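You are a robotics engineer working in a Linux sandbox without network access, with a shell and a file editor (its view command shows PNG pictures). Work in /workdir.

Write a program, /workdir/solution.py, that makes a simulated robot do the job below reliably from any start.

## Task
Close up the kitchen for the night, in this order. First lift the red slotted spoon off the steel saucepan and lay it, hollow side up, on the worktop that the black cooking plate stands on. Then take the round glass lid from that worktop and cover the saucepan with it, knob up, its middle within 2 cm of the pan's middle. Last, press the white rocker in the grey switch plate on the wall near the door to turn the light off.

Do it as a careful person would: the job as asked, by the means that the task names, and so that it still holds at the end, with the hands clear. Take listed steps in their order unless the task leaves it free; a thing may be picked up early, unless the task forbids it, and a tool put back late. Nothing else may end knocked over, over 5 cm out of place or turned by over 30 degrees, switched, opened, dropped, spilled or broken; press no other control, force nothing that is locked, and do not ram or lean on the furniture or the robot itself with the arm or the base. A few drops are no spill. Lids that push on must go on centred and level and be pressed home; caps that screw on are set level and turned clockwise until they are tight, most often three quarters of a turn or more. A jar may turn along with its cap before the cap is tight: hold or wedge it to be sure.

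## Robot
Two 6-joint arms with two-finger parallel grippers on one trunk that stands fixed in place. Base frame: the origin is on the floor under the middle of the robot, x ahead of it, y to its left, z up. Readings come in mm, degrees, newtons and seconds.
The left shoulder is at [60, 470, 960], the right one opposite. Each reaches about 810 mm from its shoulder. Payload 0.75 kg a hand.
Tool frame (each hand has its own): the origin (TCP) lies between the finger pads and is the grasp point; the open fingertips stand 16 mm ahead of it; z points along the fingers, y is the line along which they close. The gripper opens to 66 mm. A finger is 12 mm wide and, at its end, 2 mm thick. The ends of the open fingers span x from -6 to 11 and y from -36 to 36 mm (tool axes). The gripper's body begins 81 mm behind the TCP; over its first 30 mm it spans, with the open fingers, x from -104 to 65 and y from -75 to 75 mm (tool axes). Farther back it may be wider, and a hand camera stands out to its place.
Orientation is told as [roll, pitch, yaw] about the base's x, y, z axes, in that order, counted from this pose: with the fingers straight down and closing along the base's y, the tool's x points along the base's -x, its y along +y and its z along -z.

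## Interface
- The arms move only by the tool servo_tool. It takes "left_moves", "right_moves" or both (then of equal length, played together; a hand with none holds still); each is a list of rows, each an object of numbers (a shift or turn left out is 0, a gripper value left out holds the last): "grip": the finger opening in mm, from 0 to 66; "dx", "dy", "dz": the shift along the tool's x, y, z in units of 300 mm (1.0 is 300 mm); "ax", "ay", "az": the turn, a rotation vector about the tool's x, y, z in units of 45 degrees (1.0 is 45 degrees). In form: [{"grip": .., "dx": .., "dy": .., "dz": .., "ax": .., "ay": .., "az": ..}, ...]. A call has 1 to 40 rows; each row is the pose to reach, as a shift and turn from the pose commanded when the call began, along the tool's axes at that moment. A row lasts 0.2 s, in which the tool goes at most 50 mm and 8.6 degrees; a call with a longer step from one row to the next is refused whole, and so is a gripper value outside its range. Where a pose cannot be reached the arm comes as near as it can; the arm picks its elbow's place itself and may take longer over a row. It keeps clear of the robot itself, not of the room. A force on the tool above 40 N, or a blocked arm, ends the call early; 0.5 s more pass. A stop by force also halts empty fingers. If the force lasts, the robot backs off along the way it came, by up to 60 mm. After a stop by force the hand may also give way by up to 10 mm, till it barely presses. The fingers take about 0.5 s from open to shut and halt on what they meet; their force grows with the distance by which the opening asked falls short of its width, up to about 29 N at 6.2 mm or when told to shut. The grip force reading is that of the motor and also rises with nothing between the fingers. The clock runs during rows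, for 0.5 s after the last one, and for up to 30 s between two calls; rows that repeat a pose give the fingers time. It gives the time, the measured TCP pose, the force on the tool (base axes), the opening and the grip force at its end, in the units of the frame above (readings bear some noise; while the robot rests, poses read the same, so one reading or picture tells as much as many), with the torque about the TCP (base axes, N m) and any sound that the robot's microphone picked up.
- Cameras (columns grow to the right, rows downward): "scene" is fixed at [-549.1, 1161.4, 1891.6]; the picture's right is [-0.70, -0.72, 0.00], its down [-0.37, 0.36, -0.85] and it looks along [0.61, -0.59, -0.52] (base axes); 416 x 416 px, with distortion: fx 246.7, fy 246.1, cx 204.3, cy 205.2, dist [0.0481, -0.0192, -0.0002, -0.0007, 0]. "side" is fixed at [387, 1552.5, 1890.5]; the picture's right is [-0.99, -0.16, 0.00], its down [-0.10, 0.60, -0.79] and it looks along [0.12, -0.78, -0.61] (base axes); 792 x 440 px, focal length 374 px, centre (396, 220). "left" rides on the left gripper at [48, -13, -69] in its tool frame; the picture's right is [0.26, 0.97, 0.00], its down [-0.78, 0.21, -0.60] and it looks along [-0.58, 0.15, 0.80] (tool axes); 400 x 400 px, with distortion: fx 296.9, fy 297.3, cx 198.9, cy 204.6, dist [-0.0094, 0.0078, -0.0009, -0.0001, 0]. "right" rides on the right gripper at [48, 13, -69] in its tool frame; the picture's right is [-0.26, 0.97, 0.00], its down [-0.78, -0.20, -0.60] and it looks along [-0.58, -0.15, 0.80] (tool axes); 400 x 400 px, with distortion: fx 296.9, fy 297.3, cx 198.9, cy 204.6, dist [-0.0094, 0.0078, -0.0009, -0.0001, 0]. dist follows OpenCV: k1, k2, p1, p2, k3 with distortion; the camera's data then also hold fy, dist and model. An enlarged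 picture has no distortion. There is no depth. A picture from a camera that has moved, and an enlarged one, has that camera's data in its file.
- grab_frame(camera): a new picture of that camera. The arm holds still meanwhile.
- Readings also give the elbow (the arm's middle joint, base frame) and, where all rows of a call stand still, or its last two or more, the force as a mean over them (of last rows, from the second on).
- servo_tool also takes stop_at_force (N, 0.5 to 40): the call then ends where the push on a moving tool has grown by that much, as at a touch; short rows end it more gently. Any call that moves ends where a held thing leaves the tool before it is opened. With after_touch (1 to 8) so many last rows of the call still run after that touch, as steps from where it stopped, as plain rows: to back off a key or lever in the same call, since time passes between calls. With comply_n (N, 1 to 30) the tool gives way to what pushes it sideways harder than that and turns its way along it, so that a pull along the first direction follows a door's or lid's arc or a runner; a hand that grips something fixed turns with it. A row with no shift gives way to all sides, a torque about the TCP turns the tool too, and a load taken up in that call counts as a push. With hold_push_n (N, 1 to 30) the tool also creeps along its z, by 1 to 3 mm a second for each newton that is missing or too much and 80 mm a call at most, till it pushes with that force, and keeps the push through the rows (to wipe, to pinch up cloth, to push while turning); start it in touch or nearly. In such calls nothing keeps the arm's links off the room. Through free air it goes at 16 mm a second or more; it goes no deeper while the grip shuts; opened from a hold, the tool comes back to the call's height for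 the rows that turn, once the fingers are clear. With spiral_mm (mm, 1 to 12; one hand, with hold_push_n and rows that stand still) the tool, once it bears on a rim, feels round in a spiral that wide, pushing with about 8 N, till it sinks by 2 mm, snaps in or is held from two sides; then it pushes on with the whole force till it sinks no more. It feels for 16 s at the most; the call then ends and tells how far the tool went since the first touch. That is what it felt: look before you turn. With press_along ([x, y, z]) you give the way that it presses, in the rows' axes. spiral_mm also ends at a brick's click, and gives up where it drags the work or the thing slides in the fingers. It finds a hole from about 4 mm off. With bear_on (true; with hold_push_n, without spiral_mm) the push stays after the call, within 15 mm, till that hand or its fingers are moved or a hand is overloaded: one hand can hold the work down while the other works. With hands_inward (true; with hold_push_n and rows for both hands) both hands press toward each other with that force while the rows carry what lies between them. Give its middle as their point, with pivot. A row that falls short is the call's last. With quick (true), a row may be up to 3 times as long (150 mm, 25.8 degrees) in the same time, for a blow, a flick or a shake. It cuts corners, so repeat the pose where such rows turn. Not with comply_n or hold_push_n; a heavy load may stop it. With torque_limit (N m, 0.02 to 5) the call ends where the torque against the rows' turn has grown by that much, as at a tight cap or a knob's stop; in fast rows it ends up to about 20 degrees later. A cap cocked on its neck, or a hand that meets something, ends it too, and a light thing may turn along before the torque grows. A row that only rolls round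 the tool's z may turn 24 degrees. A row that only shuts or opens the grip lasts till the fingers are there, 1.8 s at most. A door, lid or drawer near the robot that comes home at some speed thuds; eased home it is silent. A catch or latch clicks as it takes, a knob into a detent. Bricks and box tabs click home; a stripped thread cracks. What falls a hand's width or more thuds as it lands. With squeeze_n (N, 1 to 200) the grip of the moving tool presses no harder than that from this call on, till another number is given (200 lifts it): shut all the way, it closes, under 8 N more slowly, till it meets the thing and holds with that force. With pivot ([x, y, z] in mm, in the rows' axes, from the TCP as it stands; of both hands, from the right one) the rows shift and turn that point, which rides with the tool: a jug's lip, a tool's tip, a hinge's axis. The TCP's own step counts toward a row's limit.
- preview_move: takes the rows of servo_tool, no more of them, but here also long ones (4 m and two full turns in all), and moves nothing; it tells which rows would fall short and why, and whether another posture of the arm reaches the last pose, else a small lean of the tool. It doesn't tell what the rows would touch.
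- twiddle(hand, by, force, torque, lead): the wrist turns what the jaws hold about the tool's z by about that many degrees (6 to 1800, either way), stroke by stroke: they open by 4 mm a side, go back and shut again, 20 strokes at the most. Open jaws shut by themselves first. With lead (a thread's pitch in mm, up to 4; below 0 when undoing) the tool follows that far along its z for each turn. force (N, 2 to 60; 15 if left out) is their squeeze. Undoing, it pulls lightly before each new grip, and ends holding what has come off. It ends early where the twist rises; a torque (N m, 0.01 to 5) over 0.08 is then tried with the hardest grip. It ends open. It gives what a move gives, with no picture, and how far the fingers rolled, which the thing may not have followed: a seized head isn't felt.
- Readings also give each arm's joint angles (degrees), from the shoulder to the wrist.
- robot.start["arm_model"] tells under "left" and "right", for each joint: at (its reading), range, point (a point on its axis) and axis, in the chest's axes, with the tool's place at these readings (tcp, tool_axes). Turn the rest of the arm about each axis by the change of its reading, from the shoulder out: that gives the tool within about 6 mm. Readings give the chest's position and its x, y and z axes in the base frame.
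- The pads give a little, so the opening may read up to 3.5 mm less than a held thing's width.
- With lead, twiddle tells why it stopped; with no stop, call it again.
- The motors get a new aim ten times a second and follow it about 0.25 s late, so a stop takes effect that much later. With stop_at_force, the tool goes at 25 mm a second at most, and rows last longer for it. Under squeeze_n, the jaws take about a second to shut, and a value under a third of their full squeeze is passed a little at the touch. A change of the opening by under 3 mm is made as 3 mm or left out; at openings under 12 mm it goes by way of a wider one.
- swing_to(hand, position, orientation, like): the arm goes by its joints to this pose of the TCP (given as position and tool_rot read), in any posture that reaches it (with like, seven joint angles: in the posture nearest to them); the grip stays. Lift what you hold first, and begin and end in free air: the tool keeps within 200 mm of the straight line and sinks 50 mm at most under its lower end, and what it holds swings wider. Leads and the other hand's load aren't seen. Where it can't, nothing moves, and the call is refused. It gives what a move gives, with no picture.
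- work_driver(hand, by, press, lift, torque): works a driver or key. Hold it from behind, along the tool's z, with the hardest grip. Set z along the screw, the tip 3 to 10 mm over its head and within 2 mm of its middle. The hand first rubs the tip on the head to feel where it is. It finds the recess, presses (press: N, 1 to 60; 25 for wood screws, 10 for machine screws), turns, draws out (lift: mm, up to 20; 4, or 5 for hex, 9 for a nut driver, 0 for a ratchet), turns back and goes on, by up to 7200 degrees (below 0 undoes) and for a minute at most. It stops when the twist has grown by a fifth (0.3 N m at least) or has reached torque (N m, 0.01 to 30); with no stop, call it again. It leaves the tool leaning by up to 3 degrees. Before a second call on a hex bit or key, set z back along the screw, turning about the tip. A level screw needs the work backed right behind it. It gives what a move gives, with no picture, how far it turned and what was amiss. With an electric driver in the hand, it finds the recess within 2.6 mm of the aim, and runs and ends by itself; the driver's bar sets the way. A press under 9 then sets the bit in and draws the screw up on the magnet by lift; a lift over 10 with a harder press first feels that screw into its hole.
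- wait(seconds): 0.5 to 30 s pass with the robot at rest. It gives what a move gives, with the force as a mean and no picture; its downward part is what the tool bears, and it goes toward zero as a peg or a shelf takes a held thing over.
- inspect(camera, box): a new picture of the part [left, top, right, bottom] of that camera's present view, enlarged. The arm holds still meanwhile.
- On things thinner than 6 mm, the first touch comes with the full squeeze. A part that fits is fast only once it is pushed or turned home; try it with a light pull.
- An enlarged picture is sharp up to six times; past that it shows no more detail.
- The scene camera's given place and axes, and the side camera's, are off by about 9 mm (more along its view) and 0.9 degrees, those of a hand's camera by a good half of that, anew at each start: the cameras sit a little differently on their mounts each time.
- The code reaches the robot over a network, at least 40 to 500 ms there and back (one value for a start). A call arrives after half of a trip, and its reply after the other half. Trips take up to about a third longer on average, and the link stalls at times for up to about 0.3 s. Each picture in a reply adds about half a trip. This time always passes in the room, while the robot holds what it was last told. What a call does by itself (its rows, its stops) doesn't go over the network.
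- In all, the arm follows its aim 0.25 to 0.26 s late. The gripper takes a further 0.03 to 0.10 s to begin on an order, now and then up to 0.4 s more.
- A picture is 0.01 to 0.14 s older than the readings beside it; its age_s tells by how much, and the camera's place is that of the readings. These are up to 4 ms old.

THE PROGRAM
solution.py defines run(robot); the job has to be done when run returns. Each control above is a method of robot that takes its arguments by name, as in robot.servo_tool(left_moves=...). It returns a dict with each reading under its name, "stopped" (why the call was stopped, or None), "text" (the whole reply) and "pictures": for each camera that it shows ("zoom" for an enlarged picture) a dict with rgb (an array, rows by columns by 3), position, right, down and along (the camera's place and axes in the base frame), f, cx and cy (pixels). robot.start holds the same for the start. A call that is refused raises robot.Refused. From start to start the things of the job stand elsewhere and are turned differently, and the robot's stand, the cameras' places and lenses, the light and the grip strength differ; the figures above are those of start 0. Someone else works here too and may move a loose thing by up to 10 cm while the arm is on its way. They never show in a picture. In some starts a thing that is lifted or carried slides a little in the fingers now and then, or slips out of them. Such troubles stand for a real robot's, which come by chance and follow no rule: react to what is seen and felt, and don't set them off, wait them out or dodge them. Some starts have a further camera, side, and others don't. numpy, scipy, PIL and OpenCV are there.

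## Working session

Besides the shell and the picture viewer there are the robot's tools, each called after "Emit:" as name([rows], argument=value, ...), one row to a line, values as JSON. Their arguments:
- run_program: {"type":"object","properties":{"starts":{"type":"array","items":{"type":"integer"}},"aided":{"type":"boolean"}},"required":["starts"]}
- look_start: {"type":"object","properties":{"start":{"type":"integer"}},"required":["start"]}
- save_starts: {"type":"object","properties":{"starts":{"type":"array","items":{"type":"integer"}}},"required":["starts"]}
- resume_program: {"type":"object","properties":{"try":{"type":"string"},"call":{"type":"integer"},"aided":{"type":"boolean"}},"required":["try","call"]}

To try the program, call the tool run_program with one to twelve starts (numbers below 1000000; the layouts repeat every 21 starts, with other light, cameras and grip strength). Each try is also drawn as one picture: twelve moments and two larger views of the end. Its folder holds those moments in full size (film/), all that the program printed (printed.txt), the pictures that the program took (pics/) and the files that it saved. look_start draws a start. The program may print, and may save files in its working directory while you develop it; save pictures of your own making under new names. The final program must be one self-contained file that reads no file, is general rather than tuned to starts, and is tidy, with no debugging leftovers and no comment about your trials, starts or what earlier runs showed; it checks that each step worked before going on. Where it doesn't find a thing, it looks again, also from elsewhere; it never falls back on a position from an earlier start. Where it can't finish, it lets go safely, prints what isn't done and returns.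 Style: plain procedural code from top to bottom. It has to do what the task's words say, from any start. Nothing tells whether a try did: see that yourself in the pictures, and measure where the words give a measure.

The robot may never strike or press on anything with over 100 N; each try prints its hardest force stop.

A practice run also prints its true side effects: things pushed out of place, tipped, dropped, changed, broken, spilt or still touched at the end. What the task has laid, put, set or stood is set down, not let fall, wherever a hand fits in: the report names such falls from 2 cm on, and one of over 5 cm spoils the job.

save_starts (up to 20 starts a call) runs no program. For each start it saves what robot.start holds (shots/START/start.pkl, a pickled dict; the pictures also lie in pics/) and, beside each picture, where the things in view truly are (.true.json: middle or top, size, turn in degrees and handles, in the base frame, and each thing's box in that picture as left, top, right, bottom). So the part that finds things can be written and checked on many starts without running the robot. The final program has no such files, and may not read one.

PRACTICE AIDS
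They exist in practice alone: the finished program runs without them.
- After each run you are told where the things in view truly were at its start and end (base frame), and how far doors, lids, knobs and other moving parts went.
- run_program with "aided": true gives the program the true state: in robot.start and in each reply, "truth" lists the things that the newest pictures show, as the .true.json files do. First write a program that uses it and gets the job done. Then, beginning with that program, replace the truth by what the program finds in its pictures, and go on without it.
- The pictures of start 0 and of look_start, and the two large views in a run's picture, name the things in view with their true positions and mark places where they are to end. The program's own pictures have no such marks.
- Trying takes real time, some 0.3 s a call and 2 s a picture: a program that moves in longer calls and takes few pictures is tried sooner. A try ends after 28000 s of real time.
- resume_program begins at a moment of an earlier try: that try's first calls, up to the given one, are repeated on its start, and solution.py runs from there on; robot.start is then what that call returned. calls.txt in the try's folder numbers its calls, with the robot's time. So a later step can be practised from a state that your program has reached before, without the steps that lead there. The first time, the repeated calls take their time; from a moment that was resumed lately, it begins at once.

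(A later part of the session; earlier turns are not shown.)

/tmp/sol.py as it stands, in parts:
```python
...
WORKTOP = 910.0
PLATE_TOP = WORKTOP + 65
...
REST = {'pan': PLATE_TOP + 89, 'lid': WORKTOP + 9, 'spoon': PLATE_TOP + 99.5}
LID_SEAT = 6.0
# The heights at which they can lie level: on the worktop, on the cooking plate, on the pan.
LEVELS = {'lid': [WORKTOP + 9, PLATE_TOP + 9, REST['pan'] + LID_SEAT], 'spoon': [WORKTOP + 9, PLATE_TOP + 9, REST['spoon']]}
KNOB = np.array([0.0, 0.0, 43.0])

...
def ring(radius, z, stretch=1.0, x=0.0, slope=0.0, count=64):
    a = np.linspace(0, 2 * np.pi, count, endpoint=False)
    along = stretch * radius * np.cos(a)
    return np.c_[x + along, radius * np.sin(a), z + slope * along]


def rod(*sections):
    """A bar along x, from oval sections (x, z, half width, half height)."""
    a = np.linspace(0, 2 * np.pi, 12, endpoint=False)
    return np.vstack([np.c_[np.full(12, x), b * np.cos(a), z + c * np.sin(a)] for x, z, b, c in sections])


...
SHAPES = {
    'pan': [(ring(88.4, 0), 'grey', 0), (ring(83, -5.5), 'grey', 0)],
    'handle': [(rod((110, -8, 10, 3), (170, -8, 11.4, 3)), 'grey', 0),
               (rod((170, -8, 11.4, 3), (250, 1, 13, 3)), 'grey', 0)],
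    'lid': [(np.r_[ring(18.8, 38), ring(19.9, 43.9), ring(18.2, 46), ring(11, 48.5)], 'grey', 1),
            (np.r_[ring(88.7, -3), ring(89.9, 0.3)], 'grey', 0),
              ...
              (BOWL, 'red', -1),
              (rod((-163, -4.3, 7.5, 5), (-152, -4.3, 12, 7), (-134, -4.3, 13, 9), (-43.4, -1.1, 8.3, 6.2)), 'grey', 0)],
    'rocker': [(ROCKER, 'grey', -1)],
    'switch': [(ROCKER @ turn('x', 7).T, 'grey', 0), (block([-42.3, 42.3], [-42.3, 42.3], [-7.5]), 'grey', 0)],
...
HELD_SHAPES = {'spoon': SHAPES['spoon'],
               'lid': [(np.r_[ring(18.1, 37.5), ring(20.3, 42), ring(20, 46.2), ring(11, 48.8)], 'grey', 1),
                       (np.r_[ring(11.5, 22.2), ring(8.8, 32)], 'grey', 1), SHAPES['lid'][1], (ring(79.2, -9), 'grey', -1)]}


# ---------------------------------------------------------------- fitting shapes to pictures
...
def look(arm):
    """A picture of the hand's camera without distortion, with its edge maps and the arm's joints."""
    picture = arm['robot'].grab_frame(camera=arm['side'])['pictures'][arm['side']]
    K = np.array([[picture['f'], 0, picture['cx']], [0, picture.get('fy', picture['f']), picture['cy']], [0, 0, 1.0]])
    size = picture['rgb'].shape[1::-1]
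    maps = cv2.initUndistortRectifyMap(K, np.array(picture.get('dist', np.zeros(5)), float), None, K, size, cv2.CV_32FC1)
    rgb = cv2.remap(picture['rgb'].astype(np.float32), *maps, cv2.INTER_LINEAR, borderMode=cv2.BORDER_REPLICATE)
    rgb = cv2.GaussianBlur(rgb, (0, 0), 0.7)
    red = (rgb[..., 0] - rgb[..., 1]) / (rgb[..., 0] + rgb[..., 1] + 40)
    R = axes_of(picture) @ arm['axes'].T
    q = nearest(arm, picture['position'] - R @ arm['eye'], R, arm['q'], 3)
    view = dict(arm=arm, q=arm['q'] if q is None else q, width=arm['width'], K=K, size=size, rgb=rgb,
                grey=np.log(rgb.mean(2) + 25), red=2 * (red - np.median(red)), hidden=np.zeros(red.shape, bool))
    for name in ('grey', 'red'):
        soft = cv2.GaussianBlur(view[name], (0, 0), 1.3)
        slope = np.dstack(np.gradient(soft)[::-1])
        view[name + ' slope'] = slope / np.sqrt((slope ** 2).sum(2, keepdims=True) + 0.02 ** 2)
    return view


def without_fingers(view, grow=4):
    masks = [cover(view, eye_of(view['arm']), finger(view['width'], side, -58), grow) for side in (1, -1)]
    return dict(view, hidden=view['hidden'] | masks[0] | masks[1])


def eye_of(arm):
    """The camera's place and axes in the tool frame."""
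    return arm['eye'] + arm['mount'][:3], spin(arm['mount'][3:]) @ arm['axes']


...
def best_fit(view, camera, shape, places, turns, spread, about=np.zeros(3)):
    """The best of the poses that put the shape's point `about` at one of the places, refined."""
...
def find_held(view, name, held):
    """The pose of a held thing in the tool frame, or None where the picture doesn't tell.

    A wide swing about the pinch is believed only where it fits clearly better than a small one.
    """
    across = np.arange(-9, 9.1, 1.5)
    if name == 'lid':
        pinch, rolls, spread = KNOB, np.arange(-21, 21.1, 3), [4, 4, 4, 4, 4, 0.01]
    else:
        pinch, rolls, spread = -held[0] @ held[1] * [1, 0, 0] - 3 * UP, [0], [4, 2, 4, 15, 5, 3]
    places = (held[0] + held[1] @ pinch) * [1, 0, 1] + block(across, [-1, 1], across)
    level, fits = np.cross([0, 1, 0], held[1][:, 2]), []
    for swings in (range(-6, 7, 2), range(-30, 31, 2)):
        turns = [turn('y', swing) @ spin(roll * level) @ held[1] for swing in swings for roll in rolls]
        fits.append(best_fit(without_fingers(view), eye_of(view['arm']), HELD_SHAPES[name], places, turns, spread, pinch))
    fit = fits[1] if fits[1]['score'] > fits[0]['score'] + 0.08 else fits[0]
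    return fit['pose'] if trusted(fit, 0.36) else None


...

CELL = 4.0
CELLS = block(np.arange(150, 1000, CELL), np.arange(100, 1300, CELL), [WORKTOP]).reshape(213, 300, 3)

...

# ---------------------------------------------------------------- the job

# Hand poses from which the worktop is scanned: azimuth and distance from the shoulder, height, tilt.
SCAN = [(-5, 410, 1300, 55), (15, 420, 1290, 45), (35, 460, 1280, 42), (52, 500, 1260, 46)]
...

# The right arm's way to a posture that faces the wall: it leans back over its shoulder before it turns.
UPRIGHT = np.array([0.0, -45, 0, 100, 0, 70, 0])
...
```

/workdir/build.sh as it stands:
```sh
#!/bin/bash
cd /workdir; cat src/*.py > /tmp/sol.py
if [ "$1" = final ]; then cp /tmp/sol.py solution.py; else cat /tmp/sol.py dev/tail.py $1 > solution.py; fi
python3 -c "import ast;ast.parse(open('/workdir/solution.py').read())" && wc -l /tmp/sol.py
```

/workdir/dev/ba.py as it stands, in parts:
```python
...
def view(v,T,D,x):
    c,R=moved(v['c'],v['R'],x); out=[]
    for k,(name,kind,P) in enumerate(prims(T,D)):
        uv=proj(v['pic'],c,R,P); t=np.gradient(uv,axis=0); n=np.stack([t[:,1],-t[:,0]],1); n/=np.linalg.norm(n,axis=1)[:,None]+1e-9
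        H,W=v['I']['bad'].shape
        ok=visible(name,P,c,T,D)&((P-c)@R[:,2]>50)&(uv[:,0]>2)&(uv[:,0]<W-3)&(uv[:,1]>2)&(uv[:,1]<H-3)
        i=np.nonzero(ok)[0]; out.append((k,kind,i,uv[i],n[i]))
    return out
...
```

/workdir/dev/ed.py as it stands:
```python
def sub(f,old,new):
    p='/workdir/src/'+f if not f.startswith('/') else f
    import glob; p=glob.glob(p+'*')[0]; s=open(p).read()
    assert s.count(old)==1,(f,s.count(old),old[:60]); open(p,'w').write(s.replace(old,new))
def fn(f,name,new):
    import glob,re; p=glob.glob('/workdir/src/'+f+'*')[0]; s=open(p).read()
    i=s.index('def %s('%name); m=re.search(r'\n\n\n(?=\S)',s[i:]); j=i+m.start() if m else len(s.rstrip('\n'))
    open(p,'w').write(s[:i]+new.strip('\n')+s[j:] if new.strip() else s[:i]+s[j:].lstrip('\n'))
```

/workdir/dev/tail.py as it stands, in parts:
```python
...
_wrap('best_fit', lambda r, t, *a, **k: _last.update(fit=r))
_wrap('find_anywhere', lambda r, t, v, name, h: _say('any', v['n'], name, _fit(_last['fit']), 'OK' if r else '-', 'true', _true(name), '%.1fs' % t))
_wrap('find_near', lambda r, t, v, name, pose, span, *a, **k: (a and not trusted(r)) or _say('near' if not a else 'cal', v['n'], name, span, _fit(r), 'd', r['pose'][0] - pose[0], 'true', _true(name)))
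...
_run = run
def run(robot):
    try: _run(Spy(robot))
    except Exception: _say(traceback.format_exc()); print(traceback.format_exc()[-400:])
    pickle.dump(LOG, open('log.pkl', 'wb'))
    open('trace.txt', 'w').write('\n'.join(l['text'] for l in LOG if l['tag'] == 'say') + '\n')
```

Emit:
run_program(starts=[210,211,212,213,214,215,216,217,218,219,220], aided=false)

```text
start 210: the program ran to its end; ended at 112 s after 40 calls; force stops 0; side effects: none; picture: runs/027_start210/film.png
truly, at the start (base frame, mm): slotted spoon middle [642.0, 442.0, 1078.0], turned 40.0 degrees; right sink unit worktop top [638.0, 678.0, 910.0], turned -90.0 degrees; saucepan lid middle [544.0, 987.0, 939.0], turned 55.0 degrees; saucepan middle [577.0, 456.0, 1024.0], turned -180.0 degrees; light switch rocker middle [50.0, -635.0, 1243.0], turned to 7.0 degrees (shut -7.0, open 7.0); induction plate heat dial middle [447.0, 420.0, 947.0], turned to 210.0 degrees (shut 210.0, open 0.0); induction plate middle [623.0, 500.0, 942.0], turned -90.0 degrees
truly, at the end (base frame, mm): slotted spoon middle [558.0, 738.0, 922.0], turned 9.0 degrees; right sink unit worktop top [638.0, 678.0, 910.0], turned -90.0 degrees; saucepan lid middle [544.0, 987.0, 939.0], turned 55.0 degrees; saucepan middle [577.0, 456.0, 1024.0], turned -180.0 degrees; light switch rocker middle [50.0, -635.0, 1243.0], turned to 7.0 degrees (shut -7.0, open 7.0); induction plate middle [623.0, 500.0, 942.0], turned -90.0 degrees; induction plate heat dial middle [447.0, 420.0, 947.0], turned to 210.0 degrees (shut 210.0, open 0.0); top sink unit drawer middle [575.0, 621.0, 787.0], slid to 0.0 (shut 0.0, open 475.0)
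truly, parts that move: light switch rocker turns from -7 (shut) to 7 (open) degrees: 7 at the start, 7 to 7 on the way, 7 at the end; induction plate heat dial turns from 210 (shut) to 0 (open) degrees: 210 at the start, 210 to 210 on the way, 210 at the end; top sink unit drawer slides from 0 (shut) to 475 (open) mm: 0 at the start, 0 to 0 on the way, 0 at the end; second sink unit drawer slides from 0 (shut) to 475 (open) mm: 0 at the start, 0 to 0 on the way, 0 at the end
seek
    fit = find_anywhere(view, name, np.linspace(LEVELS[name][0], LEVELS[name][2], 8), (8, 16, 24, 32))
  File "solution.py", line 1371, in g
    t = time.process_time(); r = f(*a, **k); after(r, time.process_time() - t, *a, **k); return r
                                             ~~~~~^^^^^^^^^^^^^^^^^^^^^^^^^^^^^^^^^^^^^
TypeError: <lambda>() takes 5 positional arguments but 6 were given

start 211: the program ran to its end; ended at 104 s after 40 calls; force stops 0; side effects: none; picture: runs/027_start211/film.png
truly, at the start (base frame, mm): slotted spoon middle [660.0, 509.0, 1078.0], turned 82.0 degrees; right sink unit worktop top [588.0, 678.0, 910.0], turned -90.0 degrees; saucepan lid middle [489.0, 989.0, 939.0], turned 8.0 degrees; saucepan middle [601.0, 476.0, 1024.0], turned -138.0 degrees; light switch rocker middle [0.0, -635.0, 1243.0], turned to 7.0 degrees (shut -7.0, open 7.0); induction plate heat dial middle [397.0, 420.0, 947.0], turned to 210.0 degrees (shut 210.0, open 0.0); induction plate middle [573.0, 500.0, 942.0], turned -90.0 degrees
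truly, at the end (base frame, mm): slotted spoon middle [500.0, 740.0, 922.0], turned -1.0 degrees; right sink unit worktop top [588.0, 678.0, 910.0], turned -90.0 degrees; saucepan lid middle [489.0, 989.0, 939.0], turned 8.0 degrees; saucepan middle [601.0, 476.0, 1024.0], turned -138.0 degrees; light switch rocker middle [0.0, -635.0, 1243.0], turned to 7.0 degrees (shut -7.0, open 7.0); induction plate heat dial middle [397.0, 420.0, 947.0], turned to 210.0 degrees (shut 210.0, open 0.0)
truly, parts that move: light switch rocker turns from -7 (shut) to 7 (open) degrees: 7 at the start, 7 to 7 on the way, 7 at the end; induction plate heat dial turns from 210 (shut) to 0 (open) degrees: 210 at the start, 210 to 210 on the way, 210 at the end; top sink unit drawer slides from 0 (shut) to 475 (open) mm: 0 at the start, 0 to 0 on the way, 0 at the end; second sink unit drawer slides from 0 (shut) to 475 (open) mm: 0 at the start, 0 to 0 on the way, 0 at the end
seek
    fit = find_anywhere(view, name, np.linspace(LEVELS[name][0], LEVELS[name][2], 8), (8, 16, 24, 32))
  File "solution.py", line 1371, in g
    t = time.process_time(); r = f(*a, **k); after(r, time.process_time() - t, *a, **k); return r
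                                             ~~~~~^^^^^^^^^^^^^^^^^^^^^^^^^^^^^^^^^^^^^
TypeError: <lambda>() takes 5 positional arguments but 6 were given

start 212: the program ran to its end; ended at 100 s after 37 calls; force stops 0; side effects: none; picture: runs/027_start212/film.png
truly, at the start (base frame, mm): slotted spoon middle [592.0, 418.0, 1078.0], turned 31.0 degrees; right sink unit worktop top [588.0, 678.0, 910.0], turned -90.0 degrees; saucepan lid middle [489.0, 870.0, 939.0], turned -93.0 degrees; saucepan middle [530.0, 443.0, 1024.0], turned 171.0 degrees; light switch rocker middle [0.0, -635.0, 1243.0], turned to 7.0 degrees (shut -7.0, open 7.0); induction plate heat dial middle [397.0, 420.0, 947.0], turned to 210.0 degrees (shut 210.0, open 0.0); induction plate middle [573.0, 500.0, 942.0], turned -90.0 degrees
truly, at the end (base frame, mm): slotted spoon middle [555.0, 732.0, 922.0], turned 10.0 degrees; right sink unit worktop top [588.0, 678.0, 910.0], turned -90.0 degrees; saucepan lid middle [489.0, 870.0, 939.0], turned -93.0 degrees; saucepan middle [530.0, 443.0, 1024.0], turned 171.0 degrees; light switch rocker middle [0.0, -635.0, 1243.0], turned to 7.0 degrees (shut -7.0, open 7.0); induction plate middle [573.0, 500.0, 942.0], turned -90.0 degrees; induction plate plug middle [879.0, 700.0, 1080.0], turned -90.0 degrees; induction plate heat dial middle [397.0, 420.0, 947.0], turned to 210.0 degrees (shut 210.0, open 0.0); dish cloth middle [753.0, 918.0, 911.0], its own corners [[658.0, 1017.0, 911.0], [653.0, 829.0, 911.0], [841.0, 822.0, 911.0], [847.0, 1010.0, 911.0]], 100% lying open; top sink unit drawer middle [525.0, 621.0, 787.0], slid to 0.0 (shut 0.0, open 475.0); induction plate cord middle [826.0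, 669.0, 945.0]
truly, parts that move: light switch rocker turns from -7 (shut) to 7 (open) degrees: 7 at the start, 7 to 7 on the way, 7 at the end; induction plate heat dial turns from 210 (shut) to 0 (open) degrees: 210 at the start, 210 to 210 on the way, 210 at the end; top sink unit drawer slides from 0 (shut) to 475 (open) mm: 0 at the start, 0 to 0 on the way, 0 at the end; second sink unit drawer slides from 0 (shut) to 475 (open) mm: 0 at the start, 0 to 0 on the way, 0 at the end; third sink unit drawer slides from 0 (shut) to 475 (open) mm: 0 at the start, 0 to 0 on the way, 0 at the end
seek
    fit = find_anywhere(view, name, np.linspace(LEVELS[name][0], LEVELS[name][2], 8), (8, 16, 24, 32))
  File "solution.py", line 1371, in g
    t = time.process_time(); r = f(*a, **k); after(r, time.process_time() - t, *a, **k); return r
                                             ~~~~~^^^^^^^^^^^^^^^^^^^^^^^^^^^^^^^^^^^^^
TypeError: <lambda>() takes 5 positional arguments but 6 were given

start 213: the program ran to its end; ended at 108 s after 42 calls; force stops 0; side effects: none; picture: runs/027_start213/film.png
truly, at the start (base frame, mm): slotted spoon middle [646.0, 471.0, 1078.0], turned 48.0 degrees; right sink unit worktop top [638.0, 628.0, 910.0], turned -90.0 degrees; saucepan lid middle [552.0, 905.0, 939.0], turned -23.0 degrees; saucepan middle [579.0, 477.0, 1024.0], turned -172.0 degrees; light switch rocker middle [50.0, -685.0, 1243.0], turned to 7.0 degrees (shut -7.0, open 7.0); induction plate heat dial middle [447.0, 370.0, 947.0], turned to 210.0 degrees (shut 210.0, open 0.0); induction plate middle [623.0, 450.0, 942.0], turned -90.0 degrees
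truly, at the end (base frame, mm): slotted spoon middle [550.0, 671.0, 922.0], turned 8.0 degrees; right sink unit worktop top [638.0, 628.0, 910.0], turned -90.0 degrees; saucepan lid middle [552.0, 905.0, 939.0], turned -23.0 degrees; saucepan middle [579.0, 477.0, 1024.0], turned -172.0 degrees; light switch rocker middle [50.0, -685.0, 1243.0], turned to 7.0 degrees (shut -7.0, open 7.0); induction plate heat dial middle [447.0, 370.0, 947.0], turned to 210.0 degrees (shut 210.0, open 0.0); induction plate middle [623.0, 450.0, 942.0], turned -90.0 degrees
truly, parts that move: light switch rocker turns from -7 (shut) to 7 (open) degrees: 7 at the start, 7 to 7 on the way, 7 at the end; induction plate heat dial turns from 210 (shut) to 0 (open) degrees: 210 at the start, 210 to 210 on the way, 210 at the end; top sink unit drawer slides from 0 (shut) to 475 (open) mm: 0 at the start, 0 to 0 on the way, 0 at the end; second sink unit drawer slides from 0 (shut) to 475 (open) mm: 0 at the start, 0 to 0 on the way, 0 at the end
seek
    fit = find_anywhere(view, name, np.linspace(LEVELS[name][0], LEVELS[name][2], 8), (8, 16, 24, 32))
  File "solution.py", line 1371, in g
    t = time.process_time(); r = f(*a, **k); after(r, time.process_time() - t, *a, **k); return r
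                                             ~~~~~^^^^^^^^^^^^^^^^^^^^^^^^^^^^^^^^^^^^^
TypeError: <lambda>() takes 5 positional arguments but 6 were given

start 214: the program ran to its end; ended at 121 s after 41 calls; force stops 0; side effects: none; picture: runs/027_start214/film.png
truly, at the start (base frame, mm): slotted spoon middle [533.0, 475.0, 1078.0], turned -155.0 degrees; right sink unit worktop top [588.0, 678.0, 910.0], turned -90.0 degrees; saucepan lid middle [485.0, 988.0, 939.0], turned 100.0 degrees; saucepan middle [592.0, 444.0, 1024.0], turned -15.0 degrees; light switch rocker middle [0.0, -635.0, 1243.0], turned to 7.0 degrees (shut -7.0, open 7.0); induction plate heat dial middle [397.0, 420.0, 947.0], turned to 210.0 degrees (shut 210.0, open 0.0); induction plate middle [573.0, 500.0, 942.0], turned -90.0 degrees
truly, at the end (base frame, mm): slotted spoon middle [513.0, 749.0, 922.0], turned 176.0 degrees; right sink unit worktop top [588.0, 678.0, 910.0], turned -90.0 degrees; saucepan lid middle [485.0, 988.0, 939.0], turned 100.0 degrees; saucepan middle [592.0, 444.0, 1024.0], turned -15.0 degrees; light switch rocker middle [0.0, -635.0, 1243.0], turned to 7.0 degrees (shut -7.0, open 7.0); induction plate heat dial middle [397.0, 420.0, 947.0], turned to 210.0 degrees (shut 210.0, open 0.0); induction plate middle [573.0, 500.0, 942.0], turned -90.0 degrees
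truly, parts that move: light switch rocker turns from -7 (shut) to 7 (open) degrees: 7 at the start, 7 to 7 on the way, 7 at the end; induction plate heat dial turns from 210 (shut) to 0 (open) degrees: 210 at the start, 210 to 210 on the way, 210 at the end; top sink unit drawer slides from 0 (shut) to 475 (open) mm: 0 at the start, 0 to 0 on the way, 0 at the end; second sink unit drawer slides from 0 (shut) to 475 (open) mm: 0 at the start, 0 to 0 on the way, 0 at the end
seek
    fit = find_anywhere(view, name, np.linspace(LEVELS[name][0], LEVELS[name][2], 8), (8, 16, 24, 32))
  File "solution.py", line 1371, in g
    t = time.process_time(); r = f(*a, **k); after(r, time.process_time() - t, *a, **k); return r
                                             ~~~~~^^^^^^^^^^^^^^^^^^^^^^^^^^^^^^^^^^^^^
TypeError: <lambda>() takes 5 positional arguments but 6 were given

start 215: the program ran to its end; ended at 115 s after 42 calls; force stops 0; side effects: none; picture: runs/027_start215/film.png
truly, at the start (base frame, mm): slotted spoon middle [602.0, 350.0, 1078.0], turned 45.0 degrees; right sink unit worktop top [588.0, 578.0, 910.0], turned -90.0 degrees; saucepan lid middle [421.0, 812.0, 939.0], turned 144.0 degrees; saucepan middle [536.0, 359.0, 1024.0], turned -175.0 degrees; light switch rocker middle [0.0, -735.0, 1243.0], turned to 7.0 degrees (shut -7.0, open 7.0); induction plate heat dial middle [397.0, 320.0, 947.0], turned to 210.0 degrees (shut 210.0, open 0.0); induction plate middle [573.0, 400.0, 942.0], turned -90.0 degrees; top sink unit drawer middle [525.0, 521.0, 787.0], slid to 0.0 (shut 0.0, open 475.0)
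truly, at the end (base frame, mm): slotted spoon middle [501.0, 640.0, 922.0], turned 10.0 degrees; right sink unit worktop top [588.0, 578.0, 910.0], turned -90.0 degrees; saucepan lid middle [421.0, 812.0, 939.0], turned 144.0 degrees; saucepan middle [536.0, 359.0, 1024.0], turned -175.0 degrees; light switch rocker middle [0.0, -735.0, 1243.0], turned to 7.0 degrees (shut -7.0, open 7.0); induction plate heat dial middle [397.0, 320.0, 947.0], turned to 210.0 degrees (shut 210.0, open 0.0); induction plate middle [573.0, 400.0, 942.0], turned -90.0 degrees
truly, parts that move: light switch rocker turns from -7 (shut) to 7 (open) degrees: 7 at the start, 7 to 7 on the way, 7 at the end; induction plate heat dial turns from 210 (shut) to 0 (open) degrees: 210 at the start, 210 to 210 on the way, 210 at the end; top sink unit drawer slides from 0 (shut) to 475 (open) mm: 0 at the start, 0 to 0 on the way, 0 at the end; second sink unit drawer slides from 0 (shut) to 475 (open) mm: 0 at the start, 0 to 0 on the way, 0 at the end
seek
    fit = find_anywhere(view, name, np.linspace(LEVELS[name][0], LEVELS[name][2], 8), (8, 16, 24, 32))
  File "solution.py", line 1371, in g
    t = time.process_time(); r = f(*a, **k); after(r, time.process_time() - t, *a, **k); return r
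                                             ~~~~~^^^^^^^^^^^^^^^^^^^^^^^^^^^^^^^^^^^^^
TypeError: <lambda>() takes 5 positional arguments but 6 were given

start 216: the program ran to its end; ended at 107 s after 41 calls; force stops 0; side effects: none; picture: runs/027_start216/film.png
truly, at the start (base frame, mm): slotted spoon middle [531.0, 441.0, 1078.0], turned -30.0 degrees; right sink unit worktop top [588.0, 678.0, 910.0], turned -90.0 degrees; saucepan lid middle [492.0, 965.0, 939.0], turned -76.0 degrees; saucepan middle [523.0, 507.0, 1024.0], turned 110.0 degrees; light switch rocker middle [0.0, -635.0, 1243.0], turned to 7.0 degrees (shut -7.0, open 7.0); induction plate heat dial middle [397.0, 420.0, 947.0], turned to 210.0 degrees (shut 210.0, open 0.0); induction plate middle [573.0, 500.0, 942.0], turned -90.0 degrees
truly, at the end (base frame, mm): slotted spoon middle [547.0, 773.0, 922.0], turned -18.0 degrees; right sink unit worktop top [588.0, 678.0, 910.0], turned -90.0 degrees; saucepan lid middle [492.0, 965.0, 939.0], turned -76.0 degrees; saucepan middle [523.0, 507.0, 1024.0], turned 110.0 degrees; light switch rocker middle [0.0, -635.0, 1243.0], turned to 7.0 degrees (shut -7.0, open 7.0); induction plate middle [573.0, 500.0, 942.0], turned -90.0 degrees; dish cloth middle [753.0, 918.0, 911.0], its own corners [[658.0, 1017.0, 911.0], [653.0, 829.0, 911.0], [841.0, 822.0, 911.0], [847.0, 1010.0, 911.0]], 100% lying open; induction plate plug middle [879.0, 700.0, 1080.0], turned -90.0 degrees; top sink unit drawer middle [525.0, 621.0, 787.0], slid to 0.0 (shut 0.0, open 475.0)
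truly, parts that move: light switch rocker turns from -7 (shut) to 7 (open) degrees: 7 at the start, 7 to 7 on the way, 7 at the end; induction plate heat dial turns from 210 (shut) to 0 (open) degrees: 210 at the start, 210 to 210 on the way, 210 at the end; top sink unit drawer slides from 0 (shut) to 475 (open) mm: 0 at the start, 0 to 0 on the way, 0 at the end; second sink unit drawer slides from 0 (shut) to 475 (open) mm: 0 at the start, 0 to 0 on the way, 0 at the end
seek
    fit = find_anywhere(view, name, np.linspace(LEVELS[name][0], LEVELS[name][2], 8), (8, 16, 24, 32))
  File "solution.py", line 1371, in g
    t = time.process_time(); r = f(*a, **k); after(r, time.process_time() - t, *a, **k); return r
                                             ~~~~~^^^^^^^^^^^^^^^^^^^^^^^^^^^^^^^^^^^^^
TypeError: <lambda>() takes 5 positional arguments but 6 were given

start 217: the program ran to its end; ended at 109 s after 42 calls; force stops 0; side effects: none; picture: runs/027_start217/film.png
truly, at the start (base frame, mm): slotted spoon middle [551.0, 539.0, 1078.0], turned 151.0 degrees; right sink unit worktop top [588.0, 678.0, 910.0], turned -90.0 degrees; saucepan lid middle [512.0, 773.0, 939.0], turned 101.0 degrees; saucepan middle [561.0, 473.0, 1024.0], turned -69.0 degrees; light switch rocker middle [0.0, -635.0, 1243.0], turned to 7.0 degrees (shut -7.0, open 7.0); induction plate heat dial middle [397.0, 420.0, 947.0], turned to 210.0 degrees (shut 210.0, open 0.0); induction plate middle [573.0, 500.0, 942.0], turned -90.0 degrees
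truly, at the end (base frame, mm): slotted spoon middle [364.0, 762.0, 922.0], turned 80.0 degrees; right sink unit worktop top [588.0, 678.0, 910.0], turned -90.0 degrees; saucepan lid middle [512.0, 773.0, 939.0], turned 101.0 degrees; saucepan middle [558.0, 471.0, 1024.0], turned -70.0 degrees; light switch rocker middle [0.0, -635.0, 1243.0], turned to 7.0 degrees (shut -7.0, open 7.0); induction plate heat dial middle [397.0, 420.0, 947.0], turned to 210.0 degrees (shut 210.0, open 0.0)
truly, parts that move: light switch rocker turns from -7 (shut) to 7 (open) degrees: 7 at the start, 7 to 7 on the way, 7 at the end; induction plate heat dial turns from 210 (shut) to 0 (open) degrees: 210 at the start, 210 to 210 on the way, 210 at the end; top sink unit drawer slides from 0 (shut) to 475 (open) mm: 0 at the start, 0 to 0 on the way, 0 at the end; second sink unit drawer slides from 0 (shut) to 475 (open) mm: 0 at the start, 0 to 0 on the way, 0 at the end
seek
    fit = find_anywhere(view, name, np.linspace(LEVELS[name][0], LEVELS[name][2], 8), (8, 16, 24, 32))
  File "solution.py", line 1371, in g
    t = time.process_time(); r = f(*a, **k); after(r, time.process_time() - t, *a, **k); return r
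                                             ~~~~~^^^^^^^^^^^^^^^^^^^^^^^^^^^^^^^^^^^^^
TypeError: <lambda>() takes 5 positional arguments but 6 were given

start 218: the program ran to its end; ended at 108 s after 43 calls; force stops 0; side effects: none; picture: runs/027_start218/film.png
truly, at the start (base frame, mm): slotted spoon middle [690.0, 544.0, 1078.0], turned 149.0 degrees; right sink unit worktop top [688.0, 678.0, 910.0], turned -90.0 degrees; saucepan lid middle [565.0, 934.0, 939.0], turned -5.0 degrees; saucepan middle [697.0, 477.0, 1024.0], turned -71.0 degrees; light switch rocker middle [100.0, -635.0, 1243.0], turned to 7.0 degrees (shut -7.0, open 7.0); induction plate heat dial middle [497.0, 420.0, 947.0], turned to 210.0 degrees (shut 210.0, open 0.0); induction plate middle [673.0, 500.0, 942.0], turned -90.0 degrees
truly, at the end (base frame, mm): slotted spoon middle [591.0, 759.0, 922.0], turned 177.0 degrees; right sink unit worktop top [688.0, 678.0, 910.0], turned -90.0 degrees; saucepan lid middle [565.0, 934.0, 939.0], turned -5.0 degrees; saucepan middle [699.0, 477.0, 1024.0], turned -70.0 degrees; light switch rocker middle [100.0, -635.0, 1243.0], turned to 7.0 degrees (shut -7.0, open 7.0); induction plate middle [673.0, 500.0, 942.0], turned -90.0 degrees; induction plate heat dial middle [497.0, 420.0, 947.0], turned to 210.0 degrees (shut 210.0, open 0.0); top sink unit drawer middle [625.0, 621.0, 787.0], slid to 0.0 (shut 0.0, open 475.0)
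truly, parts that move: light switch rocker turns from -7 (shut) to 7 (open) degrees: 7 at the start, 7 to 7 on the way, 7 at the end; induction plate heat dial turns from 210 (shut) to 0 (open) degrees: 210 at the start, 210 to 210 on the way, 210 at the end; top sink unit drawer slides from 0 (shut) to 475 (open) mm: 0 at the start, 0 to 0 on the way, 0 at the end; second sink unit drawer slides from 0 (shut) to 475 (open) mm: 0 at the start, 0 to 0 on the way, 0 at the end
seek
    fit = find_anywhere(view, name, np.linspace(LEVELS[name][0], LEVELS[name][2], 8), (8, 16, 24, 32))
  File "solution.py", line 1371, in g
    t = time.process_time(); r = f(*a, **k); after(r, time.process_time() - t, *a, **k); return r
                                             ~~~~~^^^^^^^^^^^^^^^^^^^^^^^^^^^^^^^^^^^^^
TypeError: <lambda>() takes 5 positional arguments but 6 were given

start 219: the program ran to its end; ended at 126 s after 43 calls; force stops 0; side effects: none; picture: runs/027_start219/film.png
truly, at the start (base frame, mm): slotted spoon middle [565.0, 352.0, 1078.0], turned -5.0 degrees; right sink unit worktop top [588.0, 578.0, 910.0], turned -90.0 degrees; saucepan lid middle [452.0, 838.0, 939.0], turned -169.0 degrees; saucepan middle [529.0, 408.0, 1024.0], turned 135.0 degrees; light switch rocker middle [0.0, -735.0, 1243.0], turned to 7.0 degrees (shut -7.0, open 7.0); induction plate heat dial middle [397.0, 320.0, 947.0], turned to 210.0 degrees (shut 210.0, open 0.0); induction plate middle [573.0, 400.0, 942.0], turned -90.0 degrees; top sink unit drawer middle [525.0, 521.0, 787.0], slid to 0.0 (shut 0.0, open 475.0)
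truly, at the end (base frame, mm): slotted spoon middle [505.0, 652.0, 922.0], turned 1.0 degrees; right sink unit worktop top [588.0, 578.0, 910.0], turned -90.0 degrees; saucepan lid middle [452.0, 838.0, 939.0], turned -169.0 degrees; saucepan middle [529.0, 408.0, 1024.0], turned 135.0 degrees; light switch rocker middle [0.0, -735.0, 1243.0], turned to 7.0 degrees (shut -7.0, open 7.0); induction plate heat dial middle [397.0, 320.0, 947.0], turned to 210.0 degrees (shut 210.0, open 0.0); induction plate middle [573.0, 400.0, 942.0], turned -90.0 degrees
truly, parts that move: light switch rocker turns from -7 (shut) to 7 (open) degrees: 7 at the start, 7 to 7 on the way, 7 at the end; induction plate heat dial turns from 210 (shut) to 0 (open) degrees: 210 at the start, 210 to 210 on the way, 210 at the end; top sink unit drawer slides from 0 (shut) to 475 (open) mm: 0 at the start, 0 to 0 on the way, 0 at the end; second sink unit drawer slides from 0 (shut) to 475 (open) mm: 0 at the start, 0 to 0 on the way, 0 at the end
seek
    fit = find_anywhere(view, name, np.linspace(LEVELS[name][0], LEVELS[name][2], 8), (8, 16, 24, 32))
  File "solution.py", line 1371, in g
    t = time.process_time(); r = f(*a, **k); after(r, time.process_time() - t, *a, **k); return r
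                                             ~~~~~^^^^^^^^^^^^^^^^^^^^^^^^^^^^^^^^^^^^^
TypeError: <lambda>() takes 5 positional arguments but 6 were given

start 220: the program ran to its end; ended at 102 s after 39 calls; force stops 0; side effects: none; picture: runs/027_start220/film.png
truly, at the start (base frame, mm): slotted spoon middle [565.0, 380.0, 1078.0], turned -5.0 degrees; right sink unit worktop top [588.0, 628.0, 910.0], turned -90.0 degrees; saucepan lid middle [389.0, 942.0, 939.0], turned -77.0 degrees; saucepan middle [529.0, 437.0, 1024.0], turned 135.0 degrees; light switch rocker middle [0.0, -685.0, 1243.0], turned to 7.0 degrees (shut -7.0, open 7.0); induction plate heat dial middle [397.0, 370.0, 947.0], turned to 210.0 degrees (shut 210.0, open 0.0); induction plate middle [573.0, 450.0, 942.0], turned -90.0 degrees; top sink unit drawer middle [525.0, 571.0, 787.0], slid to 0.0 (shut 0.0, open 475.0)
truly, at the end (base frame, mm): slotted spoon middle [500.0, 690.0, 922.0], turned 8.0 degrees; right sink unit worktop top [588.0, 628.0, 910.0], turned -90.0 degrees; saucepan lid middle [389.0, 942.0, 939.0], turned -77.0 degrees; saucepan middle [529.0, 437.0, 1024.0], turned 135.0 degrees; light switch rocker middle [0.0, -685.0, 1243.0], turned to 7.0 degrees (shut -7.0, open 7.0); induction plate middle [573.0, 450.0, 942.0], turned -90.0 degrees; induction plate heat dial middle [397.0, 370.0, 947.0], turned to 210.0 degrees (shut 210.0, open 0.0); top sink unit drawer middle [525.0, 571.0, 787.0], slid to 0.0 (shut 0.0, open 475.0)
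truly, parts that move: light switch rocker turns from -7 (shut) to 7 (open) degrees: 7 at the start, 7 to 7 on the way, 7 at the end; induction plate heat dial turns from 210 (shut) to 0 (open) degrees: 210 at the start, 210 to 210 on the way, 210 at the end; top sink unit drawer slides from 0 (shut) to 475 (open) mm: 0 at the start, 0 to 0 on the way, 0 at the end; second sink unit drawer slides from 0 (shut) to 475 (open) mm: 0 at the start, 0 to 0 on the way, 0 at the end
seek
    fit = find_anywhere(view, name, np.linspace(LEVELS[name][0], LEVELS[name][2], 8), (8, 16, 24, 32))
  File "solution.py", line 1371, in g
    t = time.process_time(); r = f(*a, **k); after(r, time.process_time() - t, *a, **k); return r
                                             ~~~~~^^^^^^^^^^^^^^^^^^^^^^^^^^^^^^^^^^^^^
TypeError: <lambda>() takes 5 positional arguments but 6 were given
```

```bash
cd /workdir && sed -i "s/lambda r, t, v, name, h: _say('any'/lambda r, t, v, name, *a: _say('any'/" dev/tail.py && cat > /tmp/e4.py <<'EOF'
exec(open('/workdir/dev/ed.py').read())
sub('00',"""LEVELS = {'lid': [WORKTOP + 9, PLATE_TOP + 9, REST['pan'] + LID_SEAT], 'spoon': [WORKTOP + 9, PLATE_TOP + 9, REST['spoon']]}""",
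"""LEVELS = {'lid': [WORKTOP + 9, PLATE_TOP + 9, REST['pan'] + LID_SEAT],
          'spoon': [WORKTOP + 9, PLATE_TOP + 9, REST['spoon']]}""")
sub('20',"""              (rod((-163, -4.3, 7.5, 5), (-152, -4.3, 12, 7), (-134, -4.3, 13, 9), (-43.4, -1.1, 8.3, 6.2)), 'grey', 0)],""",
"""              (rod((-163, -4.3, 7.5, 5), (-152, -4.3, 12, 7), (-134, -4.3, 13, 9),
                   (-43.4, -1.1, 8.3, 6.2)), 'grey', 0)],""")
sub('20',"""                       (np.r_[ring(11.5, 22.2), ring(8.8, 32)], 'grey', 1), SHAPES['lid'][1], (ring(79.2, -9), 'grey', -1)]}""",
"""                       (np.r_[ring(11.5, 22.2), ring(8.8, 32)], 'grey', 1),
                       SHAPES['lid'][1],
                       (ring(79.2, -9), 'grey', -1)]}""")
sub('30',"""    maps = cv2.initUndistortRectifyMap(K, np.array(picture.get('dist', np.zeros(5)), float), None, K, size, cv2.CV_32FC1)
""","""    distortion = np.array(picture.get('dist', np.zeros(5)), float)
    maps = cv2.initUndistortRectifyMap(K, distortion, None, K, size, cv2.CV_32FC1)
""")
sub('40',"""    level, fits = np.cross([0, 1, 0], held[1][:, 2]), []
""","""    view, camera = without_fingers(view), eye_of(view['arm'])
    level, fits = np.cross([0, 1, 0], held[1][:, 2]), []
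""")
sub('40',"best_fit(without_fingers(view), eye_of(view['arm']), HELD_SHAPES[name]","best_fit(view, camera, HELD_SHAPES[name]")
sub('40',"""CELL = 4.0
""","""# ---------------------------------------------------------------- mapping the worktop

CELL = 4.0
""")
sub('70',"""# The right arm's way""","""# ---------------------------------------------------------------- the light switch

# The right arm's way""")
sub('70',"""def run(robot):""","""# ---------------------------------------------------------------- the job

def run(robot):""")
sub('60',"# ---------------------------------------------------------------- the job","# ---------------------------------------------------------------- the spoon and the lid")
EOF
python3 /tmp/e4.py && ./build.sh && awk 'length > 120 {print FILENAME": "FNR": "length}' src/*.py
```

```text
1351 /tmp/sol.py
```

Emit:
run_program(starts=[221], aided=false)

```text
start 221: the program ran to its end; ended at 190 s after 89 calls; force stops 0; side effects: none; picture: runs/028_start221/film.png
truly, at the start (base frame, mm): slotted spoon middle [609.0, 419.0, 1078.0], turned 49.0 degrees; right sink unit worktop top [588.0, 578.0, 910.0], turned -90.0 degrees; saucepan lid middle [392.0, 730.0, 939.0], turned 10.0 degrees; saucepan middle [543.0, 424.0, 1024.0], turned -171.0 degrees; light switch rocker middle [0.0, -735.0, 1243.0], turned to 7.0 degrees (shut -7.0, open 7.0); induction plate heat dial middle [397.0, 320.0, 947.0], turned to 210.0 degrees (shut 210.0, open 0.0); induction plate middle [573.0, 400.0, 942.0], turned -90.0 degrees; top sink unit drawer middle [525.0, 521.0, 787.0], slid to 0.0 (shut 0.0, open 475.0)
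truly, at the end (base frame, mm): slotted spoon middle [552.0, 757.0, 922.0], turned 96.0 degrees; right sink unit worktop top [588.0, 578.0, 910.0], turned -90.0 degrees; saucepan lid middle [626.0, 438.0, 1090.0], turned -34.0 degrees; saucepan middle [543.0, 424.0, 1024.0], turned -171.0 degrees; light switch rocker middle [0.0, -735.0, 1243.0], turned to -7.0 degrees (shut -7.0, open 7.0); induction plate middle [573.0, 400.0, 942.0], turned -90.0 degrees; induction plate heat dial middle [397.0, 320.0, 947.0], turned to 210.0 degrees (shut 210.0, open 0.0); induction plate plug middle [879.0, 600.0, 1080.0], turned -90.0 degrees
truly, parts that move: light switch rocker turns from -7 (shut) to 7 (open) degrees: 7 at the start, -7 to 7 on the way, -7 at the end; induction plate heat dial turns from 210 (shut) to 0 (open) degrees: 210 at the start, 210 to 210 on the way, 210 at the end; top sink unit drawer slides from 0 (shut) to 475 (open) mm: 0 at the start, 0 to 0 on the way, 0 at the end; second sink unit drawer slides from 0 (shut) to 475 (open) mm: 0 at the start, 0 to 0 on the way, 0 at the end
Done: the spoon lies on the worktop, the lid is on the pan and the light is off.
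```

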